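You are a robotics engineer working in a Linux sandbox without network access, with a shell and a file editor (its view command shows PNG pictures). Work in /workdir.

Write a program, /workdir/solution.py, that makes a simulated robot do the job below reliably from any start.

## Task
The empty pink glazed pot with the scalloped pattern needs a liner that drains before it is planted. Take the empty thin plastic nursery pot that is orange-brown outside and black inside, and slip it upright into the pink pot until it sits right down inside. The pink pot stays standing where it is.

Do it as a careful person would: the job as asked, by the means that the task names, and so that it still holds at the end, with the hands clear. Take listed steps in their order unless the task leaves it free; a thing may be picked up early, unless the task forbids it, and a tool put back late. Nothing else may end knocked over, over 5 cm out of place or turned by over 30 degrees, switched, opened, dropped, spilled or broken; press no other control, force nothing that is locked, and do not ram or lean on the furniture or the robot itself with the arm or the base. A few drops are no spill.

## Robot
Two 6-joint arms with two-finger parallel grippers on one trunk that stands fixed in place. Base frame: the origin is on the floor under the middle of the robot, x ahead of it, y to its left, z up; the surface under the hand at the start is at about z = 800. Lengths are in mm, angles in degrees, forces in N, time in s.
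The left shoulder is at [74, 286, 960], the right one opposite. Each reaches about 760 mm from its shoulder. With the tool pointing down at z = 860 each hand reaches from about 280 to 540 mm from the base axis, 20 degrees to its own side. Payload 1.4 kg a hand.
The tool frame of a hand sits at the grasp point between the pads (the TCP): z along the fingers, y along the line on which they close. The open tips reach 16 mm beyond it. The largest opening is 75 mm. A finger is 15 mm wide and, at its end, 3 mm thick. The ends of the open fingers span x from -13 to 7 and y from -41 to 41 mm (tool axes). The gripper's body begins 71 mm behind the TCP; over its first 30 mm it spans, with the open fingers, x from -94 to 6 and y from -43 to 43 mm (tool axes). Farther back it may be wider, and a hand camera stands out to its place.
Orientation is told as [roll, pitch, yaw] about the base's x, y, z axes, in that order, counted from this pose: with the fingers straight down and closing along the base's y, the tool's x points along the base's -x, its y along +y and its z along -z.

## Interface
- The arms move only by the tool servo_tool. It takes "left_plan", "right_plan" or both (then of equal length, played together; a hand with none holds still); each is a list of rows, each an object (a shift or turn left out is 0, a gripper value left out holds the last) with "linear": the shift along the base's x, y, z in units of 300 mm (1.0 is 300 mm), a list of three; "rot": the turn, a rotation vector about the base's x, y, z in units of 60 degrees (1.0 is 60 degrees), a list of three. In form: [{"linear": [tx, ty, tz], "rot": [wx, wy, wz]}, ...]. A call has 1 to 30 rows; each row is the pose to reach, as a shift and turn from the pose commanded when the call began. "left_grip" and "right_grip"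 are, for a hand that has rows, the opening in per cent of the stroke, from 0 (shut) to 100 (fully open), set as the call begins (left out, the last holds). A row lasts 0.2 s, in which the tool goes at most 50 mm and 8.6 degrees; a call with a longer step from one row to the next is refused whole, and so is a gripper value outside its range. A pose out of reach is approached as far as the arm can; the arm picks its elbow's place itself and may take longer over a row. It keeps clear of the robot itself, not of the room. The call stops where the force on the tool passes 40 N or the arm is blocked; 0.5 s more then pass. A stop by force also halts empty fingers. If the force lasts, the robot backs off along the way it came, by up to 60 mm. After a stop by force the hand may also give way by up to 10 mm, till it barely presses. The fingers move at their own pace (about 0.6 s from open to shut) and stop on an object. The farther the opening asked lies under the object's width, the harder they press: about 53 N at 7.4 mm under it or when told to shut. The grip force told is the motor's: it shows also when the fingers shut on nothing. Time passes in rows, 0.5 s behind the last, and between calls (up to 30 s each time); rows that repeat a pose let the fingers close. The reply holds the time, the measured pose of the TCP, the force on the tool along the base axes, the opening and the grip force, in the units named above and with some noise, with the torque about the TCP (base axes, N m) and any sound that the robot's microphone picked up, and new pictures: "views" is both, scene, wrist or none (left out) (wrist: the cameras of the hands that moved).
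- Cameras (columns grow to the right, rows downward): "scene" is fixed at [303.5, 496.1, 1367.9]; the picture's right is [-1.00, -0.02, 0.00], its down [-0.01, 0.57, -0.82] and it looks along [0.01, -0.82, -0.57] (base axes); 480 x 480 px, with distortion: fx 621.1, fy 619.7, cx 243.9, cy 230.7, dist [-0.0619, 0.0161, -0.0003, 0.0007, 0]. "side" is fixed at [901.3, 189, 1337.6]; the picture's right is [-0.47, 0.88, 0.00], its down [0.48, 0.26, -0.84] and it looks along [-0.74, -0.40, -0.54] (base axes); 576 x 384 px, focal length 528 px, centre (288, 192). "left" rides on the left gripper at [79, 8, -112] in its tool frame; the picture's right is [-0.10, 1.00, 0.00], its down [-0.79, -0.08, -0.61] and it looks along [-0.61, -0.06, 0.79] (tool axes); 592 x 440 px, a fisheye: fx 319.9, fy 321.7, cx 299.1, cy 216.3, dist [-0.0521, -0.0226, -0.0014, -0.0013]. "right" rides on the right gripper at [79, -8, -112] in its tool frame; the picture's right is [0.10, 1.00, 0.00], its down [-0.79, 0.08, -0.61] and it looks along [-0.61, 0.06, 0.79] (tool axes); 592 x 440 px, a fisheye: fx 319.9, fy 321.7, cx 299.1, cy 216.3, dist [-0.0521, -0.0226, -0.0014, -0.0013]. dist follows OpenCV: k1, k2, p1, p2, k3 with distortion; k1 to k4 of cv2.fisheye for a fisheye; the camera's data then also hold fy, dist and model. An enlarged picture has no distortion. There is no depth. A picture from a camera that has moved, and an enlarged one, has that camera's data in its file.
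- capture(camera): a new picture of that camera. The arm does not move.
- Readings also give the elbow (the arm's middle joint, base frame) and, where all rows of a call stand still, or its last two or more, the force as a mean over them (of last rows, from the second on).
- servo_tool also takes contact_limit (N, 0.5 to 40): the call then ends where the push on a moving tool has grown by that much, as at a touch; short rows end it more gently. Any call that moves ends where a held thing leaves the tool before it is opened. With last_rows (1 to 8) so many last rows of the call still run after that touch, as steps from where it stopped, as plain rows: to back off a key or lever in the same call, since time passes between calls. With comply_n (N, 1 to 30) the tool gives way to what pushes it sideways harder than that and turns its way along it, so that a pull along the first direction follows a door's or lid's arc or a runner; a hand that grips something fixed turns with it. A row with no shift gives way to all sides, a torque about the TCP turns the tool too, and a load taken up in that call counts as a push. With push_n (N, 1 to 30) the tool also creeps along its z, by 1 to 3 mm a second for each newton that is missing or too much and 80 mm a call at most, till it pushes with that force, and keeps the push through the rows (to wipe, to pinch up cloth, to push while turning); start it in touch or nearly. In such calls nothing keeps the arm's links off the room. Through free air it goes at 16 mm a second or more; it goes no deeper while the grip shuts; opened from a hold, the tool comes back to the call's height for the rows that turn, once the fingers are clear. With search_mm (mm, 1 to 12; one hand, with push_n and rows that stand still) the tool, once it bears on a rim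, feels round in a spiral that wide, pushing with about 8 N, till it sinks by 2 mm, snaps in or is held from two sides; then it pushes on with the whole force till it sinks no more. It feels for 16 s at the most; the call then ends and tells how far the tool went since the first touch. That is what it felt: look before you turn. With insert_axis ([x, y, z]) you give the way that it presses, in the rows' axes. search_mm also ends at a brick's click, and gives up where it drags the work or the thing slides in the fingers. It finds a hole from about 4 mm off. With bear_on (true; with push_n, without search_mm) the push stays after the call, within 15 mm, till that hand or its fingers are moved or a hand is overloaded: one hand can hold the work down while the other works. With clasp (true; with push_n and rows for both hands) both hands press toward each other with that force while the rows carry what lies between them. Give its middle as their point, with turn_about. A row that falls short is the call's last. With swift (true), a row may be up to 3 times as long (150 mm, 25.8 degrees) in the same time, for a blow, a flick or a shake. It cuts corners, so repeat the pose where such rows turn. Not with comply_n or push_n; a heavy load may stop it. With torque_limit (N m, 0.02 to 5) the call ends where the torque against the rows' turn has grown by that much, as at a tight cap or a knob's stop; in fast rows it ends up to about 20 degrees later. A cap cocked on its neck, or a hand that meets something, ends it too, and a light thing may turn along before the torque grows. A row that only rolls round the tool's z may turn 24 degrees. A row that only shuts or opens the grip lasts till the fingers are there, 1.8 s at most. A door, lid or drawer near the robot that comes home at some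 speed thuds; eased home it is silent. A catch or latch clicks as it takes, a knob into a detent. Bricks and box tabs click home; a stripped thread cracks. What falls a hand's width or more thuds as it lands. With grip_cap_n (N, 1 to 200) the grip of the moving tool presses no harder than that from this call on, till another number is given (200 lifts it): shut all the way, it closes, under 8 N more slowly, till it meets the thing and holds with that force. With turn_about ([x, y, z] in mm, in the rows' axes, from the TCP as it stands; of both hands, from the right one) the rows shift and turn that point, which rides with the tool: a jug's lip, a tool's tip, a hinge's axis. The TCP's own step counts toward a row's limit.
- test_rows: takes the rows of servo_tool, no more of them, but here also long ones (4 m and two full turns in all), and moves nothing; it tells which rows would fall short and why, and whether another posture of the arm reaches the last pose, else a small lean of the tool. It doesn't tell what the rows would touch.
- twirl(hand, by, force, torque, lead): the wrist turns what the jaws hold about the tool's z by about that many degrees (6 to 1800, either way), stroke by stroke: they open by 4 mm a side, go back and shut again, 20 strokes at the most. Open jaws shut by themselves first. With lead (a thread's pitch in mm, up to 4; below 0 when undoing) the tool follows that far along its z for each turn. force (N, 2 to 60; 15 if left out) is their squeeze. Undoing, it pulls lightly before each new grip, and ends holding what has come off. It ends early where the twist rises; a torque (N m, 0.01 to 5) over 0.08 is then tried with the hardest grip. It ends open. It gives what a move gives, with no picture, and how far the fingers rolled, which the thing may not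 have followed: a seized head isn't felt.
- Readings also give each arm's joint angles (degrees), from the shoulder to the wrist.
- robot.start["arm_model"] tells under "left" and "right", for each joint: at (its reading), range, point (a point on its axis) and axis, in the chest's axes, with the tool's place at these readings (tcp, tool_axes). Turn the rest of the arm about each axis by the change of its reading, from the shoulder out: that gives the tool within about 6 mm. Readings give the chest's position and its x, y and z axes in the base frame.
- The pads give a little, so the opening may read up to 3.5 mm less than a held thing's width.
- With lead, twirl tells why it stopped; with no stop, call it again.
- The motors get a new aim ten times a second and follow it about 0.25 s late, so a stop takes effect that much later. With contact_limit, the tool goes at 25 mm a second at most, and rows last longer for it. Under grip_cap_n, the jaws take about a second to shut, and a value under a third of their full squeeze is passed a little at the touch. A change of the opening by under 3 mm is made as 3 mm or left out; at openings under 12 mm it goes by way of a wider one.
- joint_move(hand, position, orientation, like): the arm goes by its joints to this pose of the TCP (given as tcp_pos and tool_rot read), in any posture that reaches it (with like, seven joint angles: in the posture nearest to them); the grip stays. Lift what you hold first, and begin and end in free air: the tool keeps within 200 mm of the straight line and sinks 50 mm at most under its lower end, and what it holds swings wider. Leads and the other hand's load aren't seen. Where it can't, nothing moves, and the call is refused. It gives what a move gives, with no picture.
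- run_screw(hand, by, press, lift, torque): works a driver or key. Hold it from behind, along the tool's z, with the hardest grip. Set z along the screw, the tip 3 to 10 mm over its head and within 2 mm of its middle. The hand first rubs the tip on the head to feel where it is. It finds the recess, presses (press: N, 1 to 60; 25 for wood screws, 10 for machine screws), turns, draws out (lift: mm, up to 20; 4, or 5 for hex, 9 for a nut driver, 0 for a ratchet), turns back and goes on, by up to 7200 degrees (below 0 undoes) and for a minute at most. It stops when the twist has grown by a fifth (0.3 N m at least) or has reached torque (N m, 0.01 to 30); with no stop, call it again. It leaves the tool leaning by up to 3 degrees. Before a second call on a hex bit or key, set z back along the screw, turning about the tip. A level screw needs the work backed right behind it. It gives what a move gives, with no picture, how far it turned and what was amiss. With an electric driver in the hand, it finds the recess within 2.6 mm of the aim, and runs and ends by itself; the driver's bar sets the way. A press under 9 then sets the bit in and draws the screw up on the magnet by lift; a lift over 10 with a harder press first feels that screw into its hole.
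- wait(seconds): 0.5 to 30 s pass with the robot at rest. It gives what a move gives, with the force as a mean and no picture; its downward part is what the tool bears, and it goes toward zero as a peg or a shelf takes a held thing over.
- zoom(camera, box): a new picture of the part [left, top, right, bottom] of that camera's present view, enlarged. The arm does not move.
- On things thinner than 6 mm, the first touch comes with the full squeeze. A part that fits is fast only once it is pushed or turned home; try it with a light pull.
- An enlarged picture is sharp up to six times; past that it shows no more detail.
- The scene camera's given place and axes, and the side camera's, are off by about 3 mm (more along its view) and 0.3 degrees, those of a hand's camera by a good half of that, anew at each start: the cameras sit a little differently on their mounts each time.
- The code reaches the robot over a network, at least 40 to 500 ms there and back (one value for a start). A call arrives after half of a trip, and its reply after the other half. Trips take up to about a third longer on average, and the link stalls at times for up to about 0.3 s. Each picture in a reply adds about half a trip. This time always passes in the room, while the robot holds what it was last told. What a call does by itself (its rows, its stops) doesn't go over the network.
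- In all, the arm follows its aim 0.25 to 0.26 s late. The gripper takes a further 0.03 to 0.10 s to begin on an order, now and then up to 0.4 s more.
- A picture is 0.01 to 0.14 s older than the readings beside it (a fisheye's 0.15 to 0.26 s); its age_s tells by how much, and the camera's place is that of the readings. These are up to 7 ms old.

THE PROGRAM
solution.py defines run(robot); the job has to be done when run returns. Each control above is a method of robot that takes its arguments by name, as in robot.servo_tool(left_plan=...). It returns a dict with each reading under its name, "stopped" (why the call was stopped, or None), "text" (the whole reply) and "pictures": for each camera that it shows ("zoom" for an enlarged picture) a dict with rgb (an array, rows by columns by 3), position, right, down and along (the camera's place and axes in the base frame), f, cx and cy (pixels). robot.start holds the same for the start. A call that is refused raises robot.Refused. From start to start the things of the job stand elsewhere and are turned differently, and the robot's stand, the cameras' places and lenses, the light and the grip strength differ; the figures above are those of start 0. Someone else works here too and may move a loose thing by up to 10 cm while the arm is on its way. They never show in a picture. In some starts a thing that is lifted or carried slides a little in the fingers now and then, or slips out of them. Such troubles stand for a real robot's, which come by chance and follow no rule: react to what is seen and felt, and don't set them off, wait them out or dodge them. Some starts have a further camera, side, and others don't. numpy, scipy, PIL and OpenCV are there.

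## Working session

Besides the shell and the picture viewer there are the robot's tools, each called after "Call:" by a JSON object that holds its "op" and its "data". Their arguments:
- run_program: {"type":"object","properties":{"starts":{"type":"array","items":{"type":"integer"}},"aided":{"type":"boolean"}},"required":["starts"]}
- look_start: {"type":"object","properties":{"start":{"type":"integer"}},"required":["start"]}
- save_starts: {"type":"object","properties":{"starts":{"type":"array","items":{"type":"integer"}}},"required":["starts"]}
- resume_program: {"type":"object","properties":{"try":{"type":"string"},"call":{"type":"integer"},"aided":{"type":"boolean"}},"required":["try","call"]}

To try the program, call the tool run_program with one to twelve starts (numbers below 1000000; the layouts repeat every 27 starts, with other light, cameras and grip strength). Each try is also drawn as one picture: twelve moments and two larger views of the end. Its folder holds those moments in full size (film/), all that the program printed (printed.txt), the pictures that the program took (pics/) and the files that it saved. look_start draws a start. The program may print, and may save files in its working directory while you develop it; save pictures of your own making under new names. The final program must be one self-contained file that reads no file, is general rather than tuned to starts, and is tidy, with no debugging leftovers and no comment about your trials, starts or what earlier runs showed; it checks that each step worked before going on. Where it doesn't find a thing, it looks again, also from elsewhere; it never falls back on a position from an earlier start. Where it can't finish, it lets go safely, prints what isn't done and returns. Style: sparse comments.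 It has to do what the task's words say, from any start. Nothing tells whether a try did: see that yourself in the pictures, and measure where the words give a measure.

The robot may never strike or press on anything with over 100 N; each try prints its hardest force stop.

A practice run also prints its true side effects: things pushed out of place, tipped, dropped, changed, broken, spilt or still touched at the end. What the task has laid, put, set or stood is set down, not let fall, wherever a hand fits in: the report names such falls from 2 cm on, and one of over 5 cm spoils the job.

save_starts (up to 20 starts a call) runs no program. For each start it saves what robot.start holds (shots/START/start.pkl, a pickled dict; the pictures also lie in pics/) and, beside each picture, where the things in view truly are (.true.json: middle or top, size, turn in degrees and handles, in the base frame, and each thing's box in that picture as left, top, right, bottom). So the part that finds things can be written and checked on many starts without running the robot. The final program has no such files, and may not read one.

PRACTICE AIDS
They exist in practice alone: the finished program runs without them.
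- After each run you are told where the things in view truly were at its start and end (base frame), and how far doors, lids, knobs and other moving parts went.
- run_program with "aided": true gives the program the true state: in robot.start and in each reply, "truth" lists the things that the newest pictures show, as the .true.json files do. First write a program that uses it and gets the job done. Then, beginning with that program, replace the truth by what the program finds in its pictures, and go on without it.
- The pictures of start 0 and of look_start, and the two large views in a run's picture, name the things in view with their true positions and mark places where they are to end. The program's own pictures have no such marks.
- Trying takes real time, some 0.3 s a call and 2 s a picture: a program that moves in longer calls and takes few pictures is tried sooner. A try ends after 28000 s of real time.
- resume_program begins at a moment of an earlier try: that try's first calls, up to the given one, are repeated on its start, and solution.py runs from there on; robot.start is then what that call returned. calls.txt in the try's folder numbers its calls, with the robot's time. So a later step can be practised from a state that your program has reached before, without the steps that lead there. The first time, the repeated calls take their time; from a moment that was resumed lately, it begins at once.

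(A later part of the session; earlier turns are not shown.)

```bash
cd /workdir && cat src/a_vision.py; cat inj_t.py; cat inj.sh; cat src/z_dev.py
```

```text
"""Slips the orange-brown nursery pot (the liner) upright into the pink glazed pot."""
from collections import namedtuple
from contextlib import suppress

import cv2
import numpy as np
from scipy.spatial.transform import Rotation

UP = np.array([0.0, 0.0, 1.0])
FLAT = np.array([1.0, 1.0, 0.0])
BENCH = 800.0
HANDS = ("left", "right")

# Radii of the lip, the mouth, the wall's top and its foot; depths below the rim of the lip and the foot.
Shape = namedtuple("Shape", "lip mouth wall foot lip_depth foot_depth height")
SHAPES = {"liner": Shape(55.0, 49.4, 49.5, 37.0, 2.5, 117.0, 119.0),
          "pink": Shape(59.0, 56.0, 59.5, 58.0, 1.0, 106.0, 117.0)}
LINER_HEIGHT = SHAPES["liner"].height
PINK_FLOOR = BENCH + 8.0
ENOUGH_EDGES = {"liner": 45, "pink": 22}
TRUST = {"mouth": 1.0, "lip": 1.0, "far rim": 1.0, "near rim": 0.7, "wall": 0.6, "foot": 0.25}

# How far a pot may be from its last pose (shift and turn along the base's axes) for each way of resting.
FREEDOM = {"stands": np.array([12, 12, 0.3, 0.002, 0.002, 0.002]),
           "lies": np.array([12, 12, 2, 0.03, 0.03, 0.2]),
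           "free": np.array([9, 9, 9, 0.17, 0.17, 0.17])}

# A pot's pose: the middle of its rim and the direction in which it is open.
Pot = namedtuple("Pot", "top axis")


def norm(v):
    return np.linalg.norm(v, axis=-1)


def unit(v):
    return v / (norm(v)[..., None] + 1e-12)


def dot(a, b):
    return (a * b).sum(-1)


def turn(vector):
    return Rotation.from_rotvec(vector).as_matrix()


def turn_between(R0, R1):
    return Rotation.from_matrix(R1 @ np.swapaxes(R0, -1, -2)).as_rotvec()


def degrees_between(R0, R1):
    return np.degrees(norm(turn_between(R0, R1)))


def angle(a, b):
    return np.degrees(np.arccos(np.clip(dot(a, b), -1, 1)))


def align(a, b):
    """The least rotation that takes direction a to direction b."""
    across = np.cross(a, b)
    if norm(across) < 1e-6:
        across = np.cross(a, [0.6, 0.8, 0.0])
    return turn(unit(across) * np.radians(angle(a, b)))


def ramp(x, low, high):
    return np.clip((x - low) / (high - low), 0, 1)


def at_height(point, z):
    return np.array([point[0], point[1], z])


def grid(xs, ys, z):
    return np.stack(np.meshgrid(xs, ys, [z]), -1).reshape(-1, 3)


# ---------------------------------------------------------------- seeing

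class Offset:
    """Where a camera truly is, as a shift and a turn about a pivot from where it is told to be."""

    def __init__(self, shift_sd, turn_sd):
        self.value = np.zeros(6)
        self.sd = np.repeat([shift_sd, np.radians(turn_sd)], 3)

    def loosen(self, distance, degrees):
        """A hand's error changes with its posture."""
        change = distance + 4 * degrees
        self.sd = np.minimum(self.sd + change * np.repeat([0.025, 0.00015], 3), np.repeat([10, 0.06], 3))

    def confirm(self):
        self.sd = np.minimum(self.sd, np.repeat([1.0, 0.004], 3))

    @property
    def rough(self):
        return self.sd[3] > 0.04


class View:
    """One picture with its colour classes, which are taken relative to the bench's wood."""

    def __init__(self, name, picture, offset, pivot, wood=None):
        self.name, self.pic, self.offset, self.pivot = name, picture, offset, np.asarray(pivot, float)
        self.rgb = cv2.GaussianBlur(picture["rgb"].astype(np.float32), (0, 0), 0.8)
        self.wood = self.wood_colour(wood)
        log = np.log((self.rgb + 2) / (self.wood + 2)).astype(np.float32)
        light, red, blue = log[..., 0], log[..., 0] - log[..., 1], log[..., 2] - log[..., 1]
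        lit = ramp(light, -1.9, -1.5)
        pink = ramp(red, 0.07, 0.2) * ramp(blue + 0.15 * red, 0.0, 0.06) * lit
        orange = ramp(red, 0.07, 0.17) * ramp(-blue - 0.15 * red, 0.0, 0.05) * lit
        black = ramp(light, -1.45, -1.9)
        dark = ramp(light, -0.45, -0.85) * (1 - np.maximum(pink, orange))
        grey = np.maximum(dark, ramp(blue - red, 0.08, 0.16))
        self.inside = {"pink": pink, "orange": orange, "coloured": ramp(red, 0.2, 0.35) * lit}
        self.blobs = {"pink": cv2.blur(pink, (5, 5)), "liner": cv2.blur(np.maximum(orange, black), (5, 5))}
        # Grey may be an arm in the way, so it counts less against a pot than bare wood does.
        self.votes = {"pink": 2 * pink - 1 + np.maximum(0.8 * grey, 0.7 * orange) * (1 - pink),
                      "orange": 2 * orange - 1 + np.maximum(0.7 * grey, 0.7 * pink) * (1 - orange),
                      "black": np.maximum(2 * black - 1, np.maximum(1.1 * dark, 0.7 * grey) - 1)}

    def wood_colour(self, earlier):
        uv, ok = self.project(grid(np.arange(350, 660, 8), np.arange(-450, 450, 8), BENCH))
        colours = self.rgb[uv[ok, 1].astype(int), uv[ok, 0].astype(int)] + 1
        if earlier is not None:
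            tint = np.log(colours / earlier)
            colours = colours[(np.ptp(tint, axis=1) < 0.12) & (tint[:, 1] > -0.8)]
        if len(colours) < 30:
            return earlier if earlier is not None else np.array([180.0, 167.0, 150.0])
        return np.median(colours[colours[:, 1] >= np.median(colours[:, 1])], axis=0)

    @property
    def eye(self):
        value = self.offset.value
        return self.pivot + value[:3] + turn(value[3:]) @ (self.pic["position"] - self.pivot)

    def told(self, points):
        value = self.offset.value
        return (points - self.pivot - value[:3]) @ turn(value[3:]) + self.pivot

    def project(self, points):
        pic, k = self.pic, self.pic.get("dist")
        d = self.told(points) - pic["position"]
        x, y, z = d @ pic["right"], d @ pic["down"], d @ pic["along"]
        ok = z > 20
        z = np.maximum(z, 20)
        a, b = x / z, y / z
        r2 = a * a + b * b + 1e-12
        if pic.get("model") == "fisheye":
            t = np.arctan(np.sqrt(r2))
            scale = t * np.polyval([k[3], k[2], k[1], k[0], 1], t * t) / np.sqrt(r2)
            a, b, ok = a * scale, b * scale, ok & (t < 1.0)
        elif k is not None:
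            scale = np.polyval([k[4], k[1], k[0], 1], r2)
            a, b = (a * scale + 2 * k[2] * a * b + k[3] * (r2 + 2 * a * a),
                    b * scale + 2 * k[3] * a * b + k[2] * (r2 + 2 * b * b))
            ok &= r2 < 1.5
        u, v = pic["cx"] + pic["f"] * a, pic["cy"] + pic.get("fy", pic["f"]) * b
        height, width = self.rgb.shape[:2]
        return np.stack([u, v], -1), ok & (u > 2) & (u < width - 3) & (v > 2) & (v < height - 3)


def pot_frame(tops, axes, eye):
    toward = eye - tops
    e1 = unit(toward - axes * dot(toward, axes)[..., None])
    return np.stack([e1, np.cross(axes, e1), axes], -2)


def surface(kind):
    """Points on a pot that faces +x, with their normals scaled by area, and which lie in its mouth."""
    s = SHAPES[kind]
    n = np.arange(48)
    disc = np.sqrt((n + 0.5) / 48)[:, None] * np.c_[np.cos(2.4 * n), np.sin(2.4 * n), 0 * n]
    a, t = (g.ravel() for g in np.meshgrid(np.radians(np.linspace(-88, 88, 12)), np.linspace(0.1, 0.95, 7)))
    out = np.c_[np.cos(a), np.sin(a), 0 * a]
    radius = s.wall + (s.foot - s.wall) * t
    points = [disc * s.mouth, out * radius[:, None] - np.outer(t * s.foot_depth, UP), disc[1::3] * s.foot - s.height * UP]
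    normals = [np.tile(UP * np.pi * s.mouth ** 2 / 48, (48, 1)),
               (out - UP * (s.wall - s.foot) / s.foot_depth) * (radius * np.pi * s.foot_depth / 84)[:, None],
               np.tile(-UP * np.pi * s.foot ** 2 / 16, (16, 1))]
    return np.vstack(points), np.vstack(normals), np.arange(148) < 48


SURFACES = {kind: surface(kind) for kind in SHAPES}


def colour_votes(view, kind, tops, axes, pots):
    """For many poses: the votes of the pixels in the mouth and on the wall, and the two parts' apparent areas."""
    local, normals, mouth = SURFACES[kind]
    eye = view.eye
    frames = pot_frame(tops, np.broadcast_to(axes, tops.shape), eye)
    points = tops[:, None] + local @ frames
    toward = eye - points
    area = np.maximum(dot(normals @ frames, toward), 0) / dot(toward, toward) ** 1.5
    if kind == "liner" and "pink" in pots:
        area *= ~hidden(points.reshape(-1, 3), eye, "pink", pots["pink"], 0.0).reshape(area.shape)
    uv, ok = view.project(points)
    u, v = (np.where(ok, uv[..., i] + 0.5, 0).astype(int) for i in (0, 1))
    if kind == "pink":
        votes = view.votes["pink"][v, u]
    else:
        votes = np.where(mouth, view.votes["black"][v, u], view.votes["orange"][v, u])
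    votes = votes * ok * area
    return votes @ mouth, votes @ ~mouth, area @ mouth + 1e-6, area @ ~mouth + 1e-6


def likeness(view, kind, tops, axes, pots):
    """From -1 to 1: how well the colours agree with each pose. A liner needs both its colours."""
    mouth, wall, mouth_area, wall_area = colour_votes(view, kind, tops, axes, pots)
    whole = (mouth + wall) / (mouth_area + wall_area)
    if kind == "pink":
        return whole
    slack = 0.08 * (mouth_area + wall_area)
    return np.minimum(whole, np.minimum((mouth + slack) / (mouth_area + slack), (wall + slack) / (wall_area + slack)) + 0.3)


def coverage(view, kind, tops, axes, pots):
    """How much of the pot's colours each pose covers, as a share of a pot at its last known place."""
    full = 11000 / np.sum((view.eye - pots[kind].top + 40 * pots[kind].axis) ** 2)
    return sum(colour_votes(view, kind, tops, axes, pots)[:2]) / full


def moved(pot, steps, pivot):
    turns = turn(steps[..., 3:])
    return Pot(pivot + steps[..., :3] + turns @ (pot.top - pivot), turns @ pot.axis)


def climb(worth, sd, rounds=8, count=160):
    """Cross-entropy search for the shift and turn of the greatest worth, with a mild pull toward none."""
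    rng = np.random.default_rng(0)
    mean, cov = np.zeros(6), np.eye(6)
    for _ in range(rounds):
        steps = rng.multivariate_normal(mean, cov, count)
        steps[0] = mean
        best = steps[np.argsort(0.004 * dot(steps, steps) - worth(steps * sd))[:count // 8]]
        cov = 0.75 * (best - mean).T @ (best - mean) / len(best) + 0.15 * cov
        mean = best.mean(0)
    return mean * sd


def hidden(points, eye, kind, pot, margin):
    """Which points lie behind this pot's wall or lip."""
    s = SHAPES[kind]
    frame = pot_frame(pot.top, pot.axis, eye)
    p, d = (points - pot.top) @ frame.T, unit(eye - points) @ frame.T
    with np.errstate(all="ignore"):
        t = -p[:, 2] / d[:, 2]
        r = norm(p + t[:, None] * d)
        behind = (t > 4) & (r > s.mouth - margin) & (r < s.lip + margin)
        slope = (s.wall - s.foot) / s.foot_depth
        r0, dr = s.wall + margin + slope * p[:, 2], slope * d[:, 2]
        a, b = dot(d[:, :2], d[:, :2]) - dr * dr, dot(p[:, :2], d[:, :2]) - r0 * dr
        root = np.sqrt(b * b - a * (dot(p[:, :2], p[:, :2]) - r0 * r0))
        t = np.maximum((root - b) / a, (-root - b) / a)
        h = p[:, 2] + t * d[:, 2]
    return behind | ((t > 4) & (h < -2) & (h > -s.height))


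def outline(kind, pot, eye):
    """The pot's edges as seen from eye: (name, points, normals pointing off the edge's own colour) for each."""
    s = SHAPES[kind]
    frame = pot_frame(pot.top, pot.axis, eye)
    camera = frame @ (eye - pot.top)
    away, above = max(camera[0], 1e-6), camera[2]
    a = np.linspace(-np.pi, np.pi, 72, endpoint=False)
    ring = np.c_[np.cos(a), np.sin(a), 0 * a]
    slope = (s.wall - s.foot) / s.foot_depth
    grazing = (s.wall + slope * above) / away
    near = ring[:, 0] * away > s.lip

    def circle(radius, depth, keep, sign):
        points = ring * radius - np.outer(depth + 0 * a, UP)
        normals = unit(np.cross(points - camera, np.cross(UP, ring))) * sign
        return points[keep], normals[keep]

    sign = 1 if above > 0 else -1
    if kind == "liner":
        edges = {"lip": circle(s.lip, s.lip_depth * (near == (above > 0)), near | (above > 0), sign),
                 "mouth": circle(s.mouth, 0, np.full(72, above > 10), 1)}
    else:
        edges = {"far rim": circle(s.lip, s.lip_depth, ~near, sign), "near rim": circle(s.mouth, 0.3, near, -sign)}
    sign = 1 if above > -s.height else -1
    edges["foot"] = circle(s.foot, s.foot_depth, (sign * (ring[:, 0] - grazing) > 0.1) & (np.arange(72) % 2 == 0), sign)
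    if abs(grazing) < 0.98:
        depth = np.tile(np.linspace(8, 0.92 * s.foot_depth, 16), 2)
        out = np.c_[np.full(32, grazing), np.repeat([-1, 1], 16) * np.sqrt(1 - grazing ** 2), np.zeros(32)]
        edges["wall"] = out * (s.wall - slope * depth)[:, None] - np.outer(depth, UP), unit(out - slope * UP)
    result = []
    for name, (points, normals) in edges.items():
        points, normals = pot.top + points @ frame, normals @ frame
        if name in ("foot", "wall"):
            keep = ~hidden(points + normals * 2, eye, kind, pot, 0.0)
            points, normals = points[keep], normals[keep]
        result.append((name, points, normals))
    return result


def find_edges(view, kind, name, points, normals, reach):
    """Looks across each predicted edge point. Gives how far out the edge lies (mm), how clear it is
    and the picture's scale there (px/mm)."""
    uv, ok = view.project(points)
    tangent = unit(view.project(points + unit(np.cross(normals, points - view.eye)))[0] - uv)
    across = np.c_[-tangent[:, 1], tangent[:, 0]]
    scale = dot(across, view.project(points + normals)[0] - uv)
    across, scale = across * np.sign(scale)[:, None], np.maximum(np.abs(scale), 0.05)
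    half = int(np.clip(reach * np.median(scale), 2, 50)) + 3
    s = np.arange(-half, half + 1)
    lines = (uv[:, None, None] + s[:, None] * across[:, None, None]
             + np.array([-2, 0, 2])[:, None, None] * tangent[:, None, None]).reshape(-1, len(s), 2).astype(np.float32)

    def sample(image):
        values = cv2.remap(image, lines, None, cv2.INTER_LINEAR, borderMode=cv2.BORDER_REPLICATE)
        return values.reshape(len(points), 3, len(s), -1).mean(1)

    rgb = sample(view.rgb) / view.wood
    change = rgb[:, 2:] - rgb[:, :-2]
    if name in ("mouth", "lip"):
        slope = np.maximum(change.mean(-1), 0)
        before, after = rgb[:, 1:-5].mean(-1) + 0.04, rgb[:, 5:-1].mean(-1) + 0.04
        plain = 1 - sample(view.inside["coloured"])[:, 1:-5, 0]
        if name == "mouth":
            gate = ramp(before, 0.4, 0.22) * ramp(after / before, 1.1, 1.4) * plain
            merit = np.maximum(np.log(after / before), 0) / np.sqrt(after)
        else:
            gate = ramp(before, 0.9, 0.6) * ramp(after, 0.3, 0.45) * plain
            merit = np.maximum(after - before, 0)
    else:
        slope = norm(change - 0.7 * change.mean(-1, keepdims=True))
        inside = sample(view.inside["pink" if kind == "pink" else "orange"])[..., 0]
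        gate = np.maximum(inside[:, :-6], inside[:, 1:-5]) * (1 - np.minimum(inside[:, 5:-1], inside[:, 6:]))
        merit = np.sqrt(slope[:, 2:-2])
    mid, left, right = slope[:, 2:-2], slope[:, 1:-3], slope[:, 3:-1]
    clarity = gate * ramp(mid, 0.012, 0.035) * ((mid >= left) & (mid > right))
    k = np.argmax(clarity * merit * np.exp(-(s[3:-3] / half) ** 2), axis=1)
    i = np.arange(len(points))
    fine = 0.5 * (right - left)[i, k] / np.maximum((2 * mid - left - right)[i, k], 1e-6)
    return (s[3:-3][k] + np.clip(fine, -0.5, 0.5)) / scale, clarity[i, k] * ok, scale


def fit(views, pots, spread, reaches=(18, 14, 10, 7, 5, 4, 3, 2.5, 2.5)):
    """Fits pots and camera offsets to the edges in all views at once.

    spread holds each pot's prior sd for shift and turn. Gives the pots and, for each pot and
    view, the number of edge points that agree.
    """
    kinds = list(pots)
    prior = np.concatenate([spread[kind] for kind in kinds] + [view.offset.sd for view in views])
    total = np.zeros(len(prior))
    support = {}
    for reach in reaches:
        H, b = np.diag(prior ** -2.0), -total / prior ** 2
        for j, view in enumerate(views):
            eye = view.eye
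            for i, kind in enumerate(kinds):
                index = np.r_[6 * i:6 * i + 6, 6 * (len(kinds) + j):6 * (len(kinds) + j) + 6]
                agree = 0
                for name, points, normals in outline(kind, pots[kind], eye):
                    keep = np.ones(len(points), bool)
                    for other in kinds:
                        if other != kind:
                            keep &= ~hidden(points, eye, other, pots[other], 1.0)
                    if keep.sum() < 2:
                        continue
                    points, normals = points[keep], normals[keep]
                    gap, clarity, scale = find_edges(view, kind, name, points, normals, reach)
                    trust = 0.25 if name == "lip" and reach > 4 else TRUST[name]
                    noise = np.hypot(0.6 / scale, 0.4)
                    weight = clarity / (1 + (gap / np.maximum(0.35 * reach, noise)) ** 2) ** 2 * (trust / 2 / noise) ** 2
                    A = np.c_[normals, np.cross(points - pots[kind].top, normals),
                              -normals, -np.cross(points - view.pivot, normals)]
                    H[np.ix_(index, index)] += A.T @ (A * weight[:, None])
                    b[index] += A.T @ (weight * gap)
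                    if name != "foot":
                        agree += int(((clarity > 0.3) & (np.abs(gap) < np.hypot(1.2 / scale, 1.0))).sum())
                support[kind, view.name] = agree
        step = np.linalg.solve(H, b)
        total += step
        pots = {kind: moved(pots[kind], step[6 * i:6 * i + 6], pots[kind].top) for i, kind in enumerate(kinds)}
        for j, view in enumerate(views):
            view.offset.value = view.offset.value + step[6 * (len(kinds) + j):][:6]
    return pots, support


def resting_poses(kind, pink):
    """The ways in which a pot may be at rest, each with many poses to try."""
    xs, ys = np.arange(220, 740, 10), np.arange(-460, 520, 10)
    height = SHAPES[kind].height
    upright = grid(xs, ys, BENCH + height)
    ways = [("stands", upright, np.tile(UP, (len(upright), 1)))]
    if kind == "liner":
        ways.append(("stands", upright - height * UP, np.tile(-UP, (len(upright), 1))))
        s = SHAPES[kind]
        rise = np.arctan2(s.lip - s.foot, s.foot_depth - s.lip_depth)
        heading = np.radians(np.arange(0, 360, 15))
        axes = np.c_[np.cos(heading) * np.cos(rise), np.sin(heading) * np.cos(rise), 0 * heading + np.sin(rise)]
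        middles = grid(xs[::2], ys[::2], BENCH + s.lip * np.cos(rise) - height / 2 * np.sin(rise))
        ways.append(("lies", (middles[:, None] + axes * height / 2).reshape(-1, 3), np.tile(axes, (len(middles), 1))))
        rng = np.random.default_rng(0)
        tilts = rng.uniform(0, 1, (3000, 1)) ** 2
        axes = turn(unit(rng.normal(size=(3000, 3)) * FLAT) * tilts * np.radians(100)) @ UP
        middles = pink.top + rng.uniform(-1, 1, (3000, 3)) * (5 + 35 * tilts ** 0.5) + (100 * tilts ** 0.4 - 55) * UP
        ways.append(("free", middles + axes * height / 2, axes))
    return ways


def search(views, kind, pots):
    """The best pose of a pot anywhere on the bench, as (score, way of resting, pose)."""
    best = (-np.inf, None, None)
    for way, tops, axes in resting_poses(kind, pots.get("pink")):
        hits = np.zeros(len(tops), bool)
        for view in views:
            uv, ok = view.project(tops if way == "free" else tops - axes * 55)
            u, v = (np.where(ok, uv[:, i], 0).astype(int) for i in (0, 1))
            hits |= ok & (view.blobs[kind][v, u] > 0.3)
        if not hits.any():
            continue
        tops, axes = tops[hits], axes[hits]

        def worth(tops, axes):
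            return sum(likeness(view, kind, tops, axes, pots) for view in views)

        scores = np.concatenate([worth(tops[i:i + 1000], axes[i:i + 1000]) for i in range(0, len(tops), 1000)])
        pot = Pot(tops[scores.argmax()], axes[scores.argmax()])
        middle = pot.top - 55 * pot.axis
        pot = moved(pot, climb(lambda steps: worth(*moved(pot, steps, middle)), FREEDOM[way]), middle)
        score = worth(pot.top[None], pot.axis)[0]
        if score > best[0]:
            best = score, way, pot
    return best


_KINDS = __KINDS__
_S = {}
_init = Job.__init__
def _i(self, robot):
    import zlib
    rng = np.random.default_rng(zlib.crc32(repr((robot.start["left_joint angles"], robot.start["left_ft_force"], robot.start["right_ft_force"])).encode()) + __SEED__)
    _S.update(job=self, rng=rng, kind=_KINDS[rng.integers(len(_KINDS))], n=0, done=False)
    if "noside" in _S["kind"]:
        robot.start = dict(robot.start); robot.start["pictures"] = {k: v for k, v in robot.start["pictures"].items() if k != "side"}
    _S["at"] = rng.integers(0, 4)
    _p("INJ", _S["kind"], _S["at"])
    _init(self, robot)
Job.__init__ = _i
def _shift(job, kind):
    rng = _S["rng"]
    while 1:
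        a = rng.uniform(0, 6.28); d = rng.uniform(25, 100) * np.array([np.cos(a), np.sin(a), 0])
        other = job.eyes.pots["pink" if kind == "liner" else "liner"]
        if norm((job.eyes.pots[kind].top + d - other.top)[:2]) > 120 or _S["at"] == 3: break
    job.eyes.pots[kind] = Pot(job.eyes.pots[kind].top + d, job.eyes.pots[kind].axis); _p("INJ shift", kind, d); _S["done"] = True
_pu = Job.pick_up
def _pu2(self):
    if not _S["done"] and "liner" in _S["kind"]: _shift(self, "liner")
    if not _S["done"] and "pink" in _S["kind"] and _S["at"] == 0: _shift(self, "pink")
    _pu(self)
    if not _S["done"] and "topple" in _S["kind"]:
        _S["done"] = True; self.check_hold(); rng = _S["rng"]
        for _ in range(200):
            a = rng.uniform(0, 6.28); t = np.radians(rng.uniform(50, 75)); ax = np.array([np.cos(a) * np.sin(t), np.sin(a) * np.sin(t), np.cos(t)])
            mid = at_height(self.home, BENCH + 85); top = mid + 60 * ax
            ps, Rs = tool_poses(self.held, top, ax); c = self.pose_cost(self.arm, [ps], Rs, np.r_[HAND, FINGERS], 5) + 0.1 * degrees_between(self.arm.pose[1], Rs)
            if c.min() < 25 and norm((top - self.pink.top)[:2]) > 150: break
        _p("INJ topple", ax); self.arm.go(ps[c.argmin()], Rs[c.argmin()], point=foot(self.held) / 2 + self.held.top / 2)
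        self.arm.grip(45); self.arm.grip(0); self.eyes.pots["liner"] = carried(self.held, *self.arm.pose)
Job.pick_up = _pu2
_ca = Job.carry
def _ca2(self, *a, **k):
    _S["n"] += 1
    if not _S["done"] and "drop" in _S["kind"] and _S["n"] > _S["at"] % 3:
        _S["done"] = True; arm = self.arm; play = arm.play
        def cut(ps, Rs, opening=None):
            del arm.play
            m = int(_S["rng"].uniform(0.1, 0.9) * len(ps)); _p("INJ drop", m, len(ps))
            if m: play(ps[:m], Rs[:m])
            play(ps[m:m + 2], Rs[m:m + 2], 16); arm.grip(0)
            raise Upset("injected slip")
        arm.play = cut
    _ca(self, *a, **k)
    if not _S["done"] and "pink" in _S["kind"] and _S["n"] >= _S["at"]: _shift(self, "pink")
Job.carry = _ca2
#!/bin/bash
cd /workdir; sed "s/__KINDS__/$1/; s/__SEED__/${2:-0}/" inj_t.py > inj.py; ./build.sh dev inj.py


import pickle as _pk, time as _tm
np.set_printoptions(precision=1, suppress=True, linewidth=200)
_LOG = open("dev.txt", "w"); _REC = []; _T = {}; _NOW = [0]
def _p(*a): print(*a, file=_LOG, flush=True)
class _Robot:
    def __init__(s, r): s.r = r; s.start = r.start; s.Refused = r.Refused; s.n = 0; s.take(r.start)
    def take(s, x):
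        _T.update({t["name"]: t for t in x.get("truth") or []})
        if "time" in x: _NOW[0] = x["time"]
    def __getattr__(s, k):
        def f(**a):
            x = getattr(s.r, k)(**a); s.n += 1; s.take(x)
            if k == "servo_tool":
                h = "left" if "left_plan" in a else "right"
                extra = [l for l in x["text"].split("\n") if not l.startswith(("left_", "right_", "time", "chest")) and "joints allow" not in l]
                _p("     #%d %s n%d" % (s.n, h[0], len(a[h + "_plan"])), x[h + "_tcp_pos"], "F", x[h + "_ft_force"], "w", x[h + "_width"], x[h + "_gripper_force"], extra or "")
            return x
        return f
_measure = Eyes.measure
def _m(self, views):
    import sys
    pre = dict(self.pots); preoff = [(v.offset.value.copy(), v.offset.sd.copy()) for v in views]
    r = _measure(self, views)
    f = sys._getframe(1); st = []
    while f and len(st) < 4: st.append(f.f_code.co_name); f = f.f_back
    msg = "%5.1f %s %s seen %s" % (_NOW[0], "<".join(st[1:3]), self.way, {k: "".join(n[:2] for n in v) for k, v in r.items()})
    if len(self.pots) == 2:
        L, P = self.pots["liner"], self.pots["pink"]; mid = L.top - 59.5 * L.axis
        msg += " L %s t%.0f P %s" % (mid, angle(L.axis, UP), P.top[:2])
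        if "brown nursery pot" in _T and "glazed pot" in _T:
            a, b = _T["brown nursery pot"], _T["glazed pot"]
            msg += " | true %s t%d %s e %s" % (a["centre"], a["tilt"], b["centre"][:2], mid - P.top * FLAT - (np.array(a["centre"]) - np.array(b["centre"]) * FLAT))
    msg += " lk " + " ".join(k[0] + ":" + ",".join("%.1f" % self.likeness(v, k) for v in views) for k in self.pots)
    _p(msg)
    _REC.append(dict(msg=msg, pre=pre, preoff=preoff, way=self.way, pots=dict(self.pots), views=[(v.name, v.pic, v.offset.value.copy(), v.pivot, v.wood) for v in views]))
    return r
Eyes.measure = _m
_ch = Job.check_hold
def _c(self, cameras=None):
    r = _ch(self, cameras); h = self.held
    _p("        held depth %.1f axis %s E %s" % ((h.top - TIP) @ h.axis, h.axis * 57.3, self.arm.offset.value * [1, 1, 1, 57.3, 57.3, 57.3]))
    return r
Job.check_hold = _c
_cp = Job.choose_pinch
def _c2(self):
    a, h, R = _cp(self); _p("PINCH", a.name, "lean %.0f" % np.degrees(np.arctan2(-h.axis[0], -h.axis[2])), "side", np.sign(-h.top[1]), np.degrees(posture(a.base, self.liner.top - R @ h.top, R)[0])); return a, h, R
Job.choose_pinch = _c2
_run = run
def run(robot):
    try: _run(_Robot(robot))
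    finally:
        _p("cpu", _tm.process_time())
        for r in _REC:
            for k in ("pre", "pots"): r[k] = {a: tuple(b) for a, b in r[k].items()}
        _pk.dump(_REC, open("rec.pkl", "wb"))
```

```bash
cd /workdir && ls runs | tail -12; cut -c1-230 runs/010_start120/dev.txt | grep -v '^     #' | head -70; cat runs/010_start120/printed.txt
```

```text
009_start114
009_start115
009_start116
009_start117
010_start120
010_start121
010_start122
010_start123
010_start124
010_start125
010_start126
010_start127
INJ topple 3
  0.0 find_pots<do stands seen {'pink': 'scsirile', 'liner': 'scsirile'} L [ 417.2 -116.5  859.7] t0 P [411.7  94.3] | true [418.0, -117.0, 859.0] t0 [413.0, 93.0] e [ 0.5 -0.7  0.7] lk p:1.0,0.4,1.0,1.0 l:0.9,0.8,0.8,0.6
PINCH left lean 30 side 1.0 [-42.2  30.   -5.5  -1.4]
  9.5 check_liner_stays<pick_up stands seen {'pink': 'scrisi', 'liner': 'scrilesi'} L [ 417.8 -113.6  860. ] t0 P [413.2  97. ] | true [418.0, -117.0, 859.0] t0 [413.0, 93.0] e [-0.4 -0.6  1. ] lk p:1.0,0.7,0.0,0.5 l:0.5,0.9,0.8,0
 12.9 check_liner_stays<pick_up stands seen {'pink': 'scrisi', 'liner': 'scrilesi'} L [ 417.1 -113.7  859.9] t0 P [412.5  96.8] | true [418.0, -117.0, 859.0] t0 [413.0, 93.0] e [-0.4 -0.5  0.9] lk p:1.0,0.7,0.0,0.6 l:0.4,0.9,0.8,0
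 16.1 check_liner_stays<pick_up stands seen {'liner': 'le'} L [ 417.4 -114.2  860.1] t0 P [412.5  96.8] | true [418.0, -117.0, 859.0] t0 [413.0, 93.0] e [-0.1 -1.   1.1] lk p:0.0 l:0.8
 18.2 check_hold<_c free seen {'liner': 'le'} L [ 421.5 -115.9  861.4] t2 P [412.5  96.8] | true [422.0, -119.0, 861.0] t2 [413.0, 93.0] e [ 0.1 -0.7  0.4] lk p:0.0 l:0.8
        held depth 17.8 axis [-28.7  -3.3 -49.5] E [  4.9  19.3 -12.1   4.4   2.3  -1.1]
 19.9 check_hold<_c free seen {'pink': 'scrisi', 'liner': 'scrilesi'} L [ 431.6 -100.4  868.8] t16 P [412.5  96.8] | true [432.0, -104.0, 868.0] t15 [413.0, 93.0] e [ 0.1 -0.2  0.8] lk p:1.0,0.8,0.0,0.6 l:0.6,0.8,0.9,0.9
        held depth 7.6 axis [-28.4 -20.1 -45.5] E [  4.3  18.8 -11.5   4.6   2.5  -1. ]
INJ topple [-0.8  0.3  0.5]
 28.0 check_hold<_c free seen {'pink': 'scrisi', 'liner': 'le'} L [ 388.4 -122.4  891.2] t54 P [412.3  97.5] | true [408.0, -137.0, 879.0] t56 [413.0, 93.0] e [-19.   10.1  12.2] lk p:1.0,0.1,0.0,0.7 l:0.4,0.7,0.8,0.1
        held depth 8.6 axis [-28.9   0.3 -49.5] E [ 0.2 20.1 -8.7  6.3  3.9  0.5]
 32.2 check_hold<_c free seen {'pink': 'scrilesi', 'liner': 'scrilesi'} L [421.8 -58.5 888.6] t3 P [412.1  96.2] | true [423.0, -62.0, 888.0] t3 [413.0, 93.0] e [-0.2  0.4  0.6] lk p:1.0,0.4,0.2,0.3 l:0.3,0.9,0.9,0.9
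        held depth 8.5 axis [-28.7   0.3 -49.6] E [  1.4  16.7 -11.7   3.9   2.5   0.4]
 35.0 check_hold<_c free seen {'pink': 'scrisi', 'liner': 'scrilesi'} L [418.1 -62.4 891.4] t0 P [410.2  94.7] | true [420.0, -64.0, 891.0] t0 [413.0, 93.0] e [ 0.9 -0.1  0.4] lk p:1.0,0.4,0.2,0.3 l:0.4,0.9,0.9,0.9
        held depth 8.3 axis [-28.7   0.4 -49.6] E [  2.5  17.7 -10.3   4.2   2.2  -0.4]
 39.5 check_hold<_c free seen {'pink': 'scrilesi', 'liner': 'scrilesi'} L [416.9 -62.7 861. ] t0 P [411.   94.7] | true [419.0, -65.0, 860.0] t0 [413.0, 93.0] e [-0.1  0.6  1. ] lk p:1.0,0.5,0.2,0.4 l:0.3,0.9,0.9,0.8
        held depth 8.5 axis [-28.7   0.3 -49.6] E [  2.6  18.6 -10.3   4.    2.4   0.1]
 45.2 do<run free seen {'pink': 'scrisi', 'liner': 'scrilesi'} L [417.  -63.  860.9] t0 P [411.4  95.3] | true [419.0, -65.0, 859.0] t0 [413.0, 93.0] e [-0.4 -0.3  1.9] lk p:1.0,0.5,0.1,0.5 l:0.6,0.9,0.7,0.8
 50.6 find_pots<do stands seen {'pink': 'scrisile', 'liner': 'scrisile'} L [418.3 -61.1 860. ] t0 P [413.3  96.9] | true [419.0, -65.0, 859.0] t0 [413.0, 93.0] e [-0.9 -0.1  1. ] lk p:1.0,0.5,0.8,1.0 l:0.8,0.9,0.8,0.4
PINCH left lean 30 side 1.0 [-37.4  29.9  -6.   -0.7]
 57.0 check_liner_stays<pick_up stands seen {'pink': 'scrilesi', 'liner': 'scrilesi'} L [417.5 -61.8 860. ] t0 P [411.8  95.8] | true [419.0, -65.0, 859.0] t0 [413.0, 93.0] e [-0.3  0.4  1. ] lk p:1.0,0.5,0.3,0.6 l:0.4,0.9,0.8,0.8
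 61.2 check_liner_stays<pick_up stands seen {'pink': 'scrisi', 'liner': 'scrilesi'} L [417.3 -61.7 860.1] t0 P [411.3  95.7] | true [419.0, -65.0, 859.0] t0 [413.0, 93.0] e [-0.   0.6  1.1] lk p:1.0,0.6,0.2,0.5 l:0.3,0.9,0.8,0.8
 67.4 check_liner_stays<pick_up stands seen {'pink': 'le', 'liner': 'le'} L [417.2 -61.3 859.9] t0 P [411.7  96.6] | true [419.0, -65.0, 859.0] t0 [413.0, 93.0] e [-0.5  0.1  0.9] lk p:0.2 l:0.9
 69.5 check_hold<_c free seen {'liner': 'le'} L [419.7 -64.  861.7] t2 P [411.7  96.6] | true [421.0, -67.0, 861.0] t2 [413.0, 93.0] e [ 0.  -0.6  0.7] lk p:0.2 l:0.8
        held depth 18.5 axis [-29.4  -4.3 -49. ] E [  2.3  18.9 -10.9   3.9   2.7   0.2]
 71.3 check_hold<_c free seen {'pink': 'scrisi', 'liner': 'scrilesi'} L [418.4 -62.4 885.3] t2 P [410.8  96.2] | true [420.0, -66.0, 884.0] t2 [413.0, 93.0] e [0.6 0.4 1.3] lk p:1.0,0.4,0.2,0.4 l:0.3,0.9,0.9,0.8
        held depth 18.4 axis [-29.4  -4.3 -49. ] E [  2.   18.4 -10.7   4.1   2.5  -0.1]
 74.4 check_hold<_c free seen {'pink': 'scri', 'liner': 'sclesi'} L [413.3 -58.5 996.8] t6 P [410.5  96.3] | true [415.0, -62.0, 995.0] t6 [413.0, 93.0] e [0.8 0.1 1.8] lk p:1.0,0.9,0.0,-0.1 l:0.4,0.2,0.8,0.9
        held depth 18.4 axis [-29.4  -4.3 -49. ] E [  2.5  16.7 -12.8   4.3   2.8  -0. ]
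 79.5 check_hold<_c free seen {'pink': 'scrilesi', 'liner': 'sclesi'} L [403.5  88.5 999.3] t1 P [411.3  95.9] | true [405.0, 86.0, 999.0] t1 [413.0, 93.0] e [ 0.2 -0.3  0.3] lk p:0.6,1.0,0.2,0.7 l:0.3,0.6,0.8,0.8
        held depth 18.4 axis [-29.4  -4.3 -49. ] E [ -2.2  10.5 -10.8   2.8   3.6  -0.8]
 82.5 check_hold<_c free seen {'pink': 'scrisi', 'liner': 'sclesi'} L [407.9  96.3 998.3] t1 P [411.5  95.4] | true [410.0, 94.0, 998.0] t1 [413.0, 93.0] e [-0.6 -0.1  0.3] lk p:0.5,1.0,0.1,0.7 l:0.3,0.6,0.8,0.8
        held depth 18.6 axis [-29.4  -4.3 -49. ] E [ -2.2  10.5 -10.6   2.7   3.6  -0.9]
 86.3 check_hold<_c free seen {'pink': 'scrilesi', 'liner': 'scrilesi'} L [411.7  95.9 946.7] t0 P [411.1  94.7] | true [413.0, 94.0, 946.0] t1 [413.0, 93.0] e [0.5 0.2 0.7] lk p:0.3,0.8,0.1,0.5 l:0.3,0.7,0.7,0.8
        held depth 18.5 axis [-29.4  -4.3 -49. ] E [ -1.9  10.9 -11.    2.5   3.5  -0.8]
 91.1 check_hold<_c free seen {'pink': 'scrilesi', 'liner': 'rilesi'} L [411.7  96.  903.2] t0 P [410.8  94.5] | true [414.0, 95.0, 903.0] t0 [413.0, 93.0] e [-0.1 -0.5  0.2] lk p:0.3,0.8,0.3,0.4 l:0.2,0.8,0.8,0.8
        held depth 18.2 axis [-29.4  -4.3 -49. ] E [ -1.7  11.4 -10.2   2.4   3.5  -0.8]
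 95.3 check_hold<_c free seen {'pink': 'scrilesi', 'liner': 'rilesi'} L [409.9  93.9 879.4] t0 P [410.8  94.5] | true [412.0, 92.0, 879.0] t0 [413.0, 93.0] e [0.1 0.4 0.4] lk p:0.2,0.8,0.4,0.4 l:0.1,0.7,0.6,0.8
        held depth 18.5 axis [-29.4  -4.4 -49. ] E [ -1.6  11.5 -10.5   2.4   3.5  -0.8]
101.2 do<run free seen {'pink': 'scrilesi', 'liner': 'scrilesi'} L [410.5  93.7 867.9] t0 P [410.5  94.1] | true [412.0, 92.0, 867.0] t0 [413.0, 93.0] e [0.9 0.6 0.9] lk p:0.2,0.8,0.1,0.4 l:0.5,0.2,0.5,0.6
cpu 11.953874072
Starting afresh: the nursery pot has slid to the fingertips
Done: the nursery pot sits in the pink pot.
```

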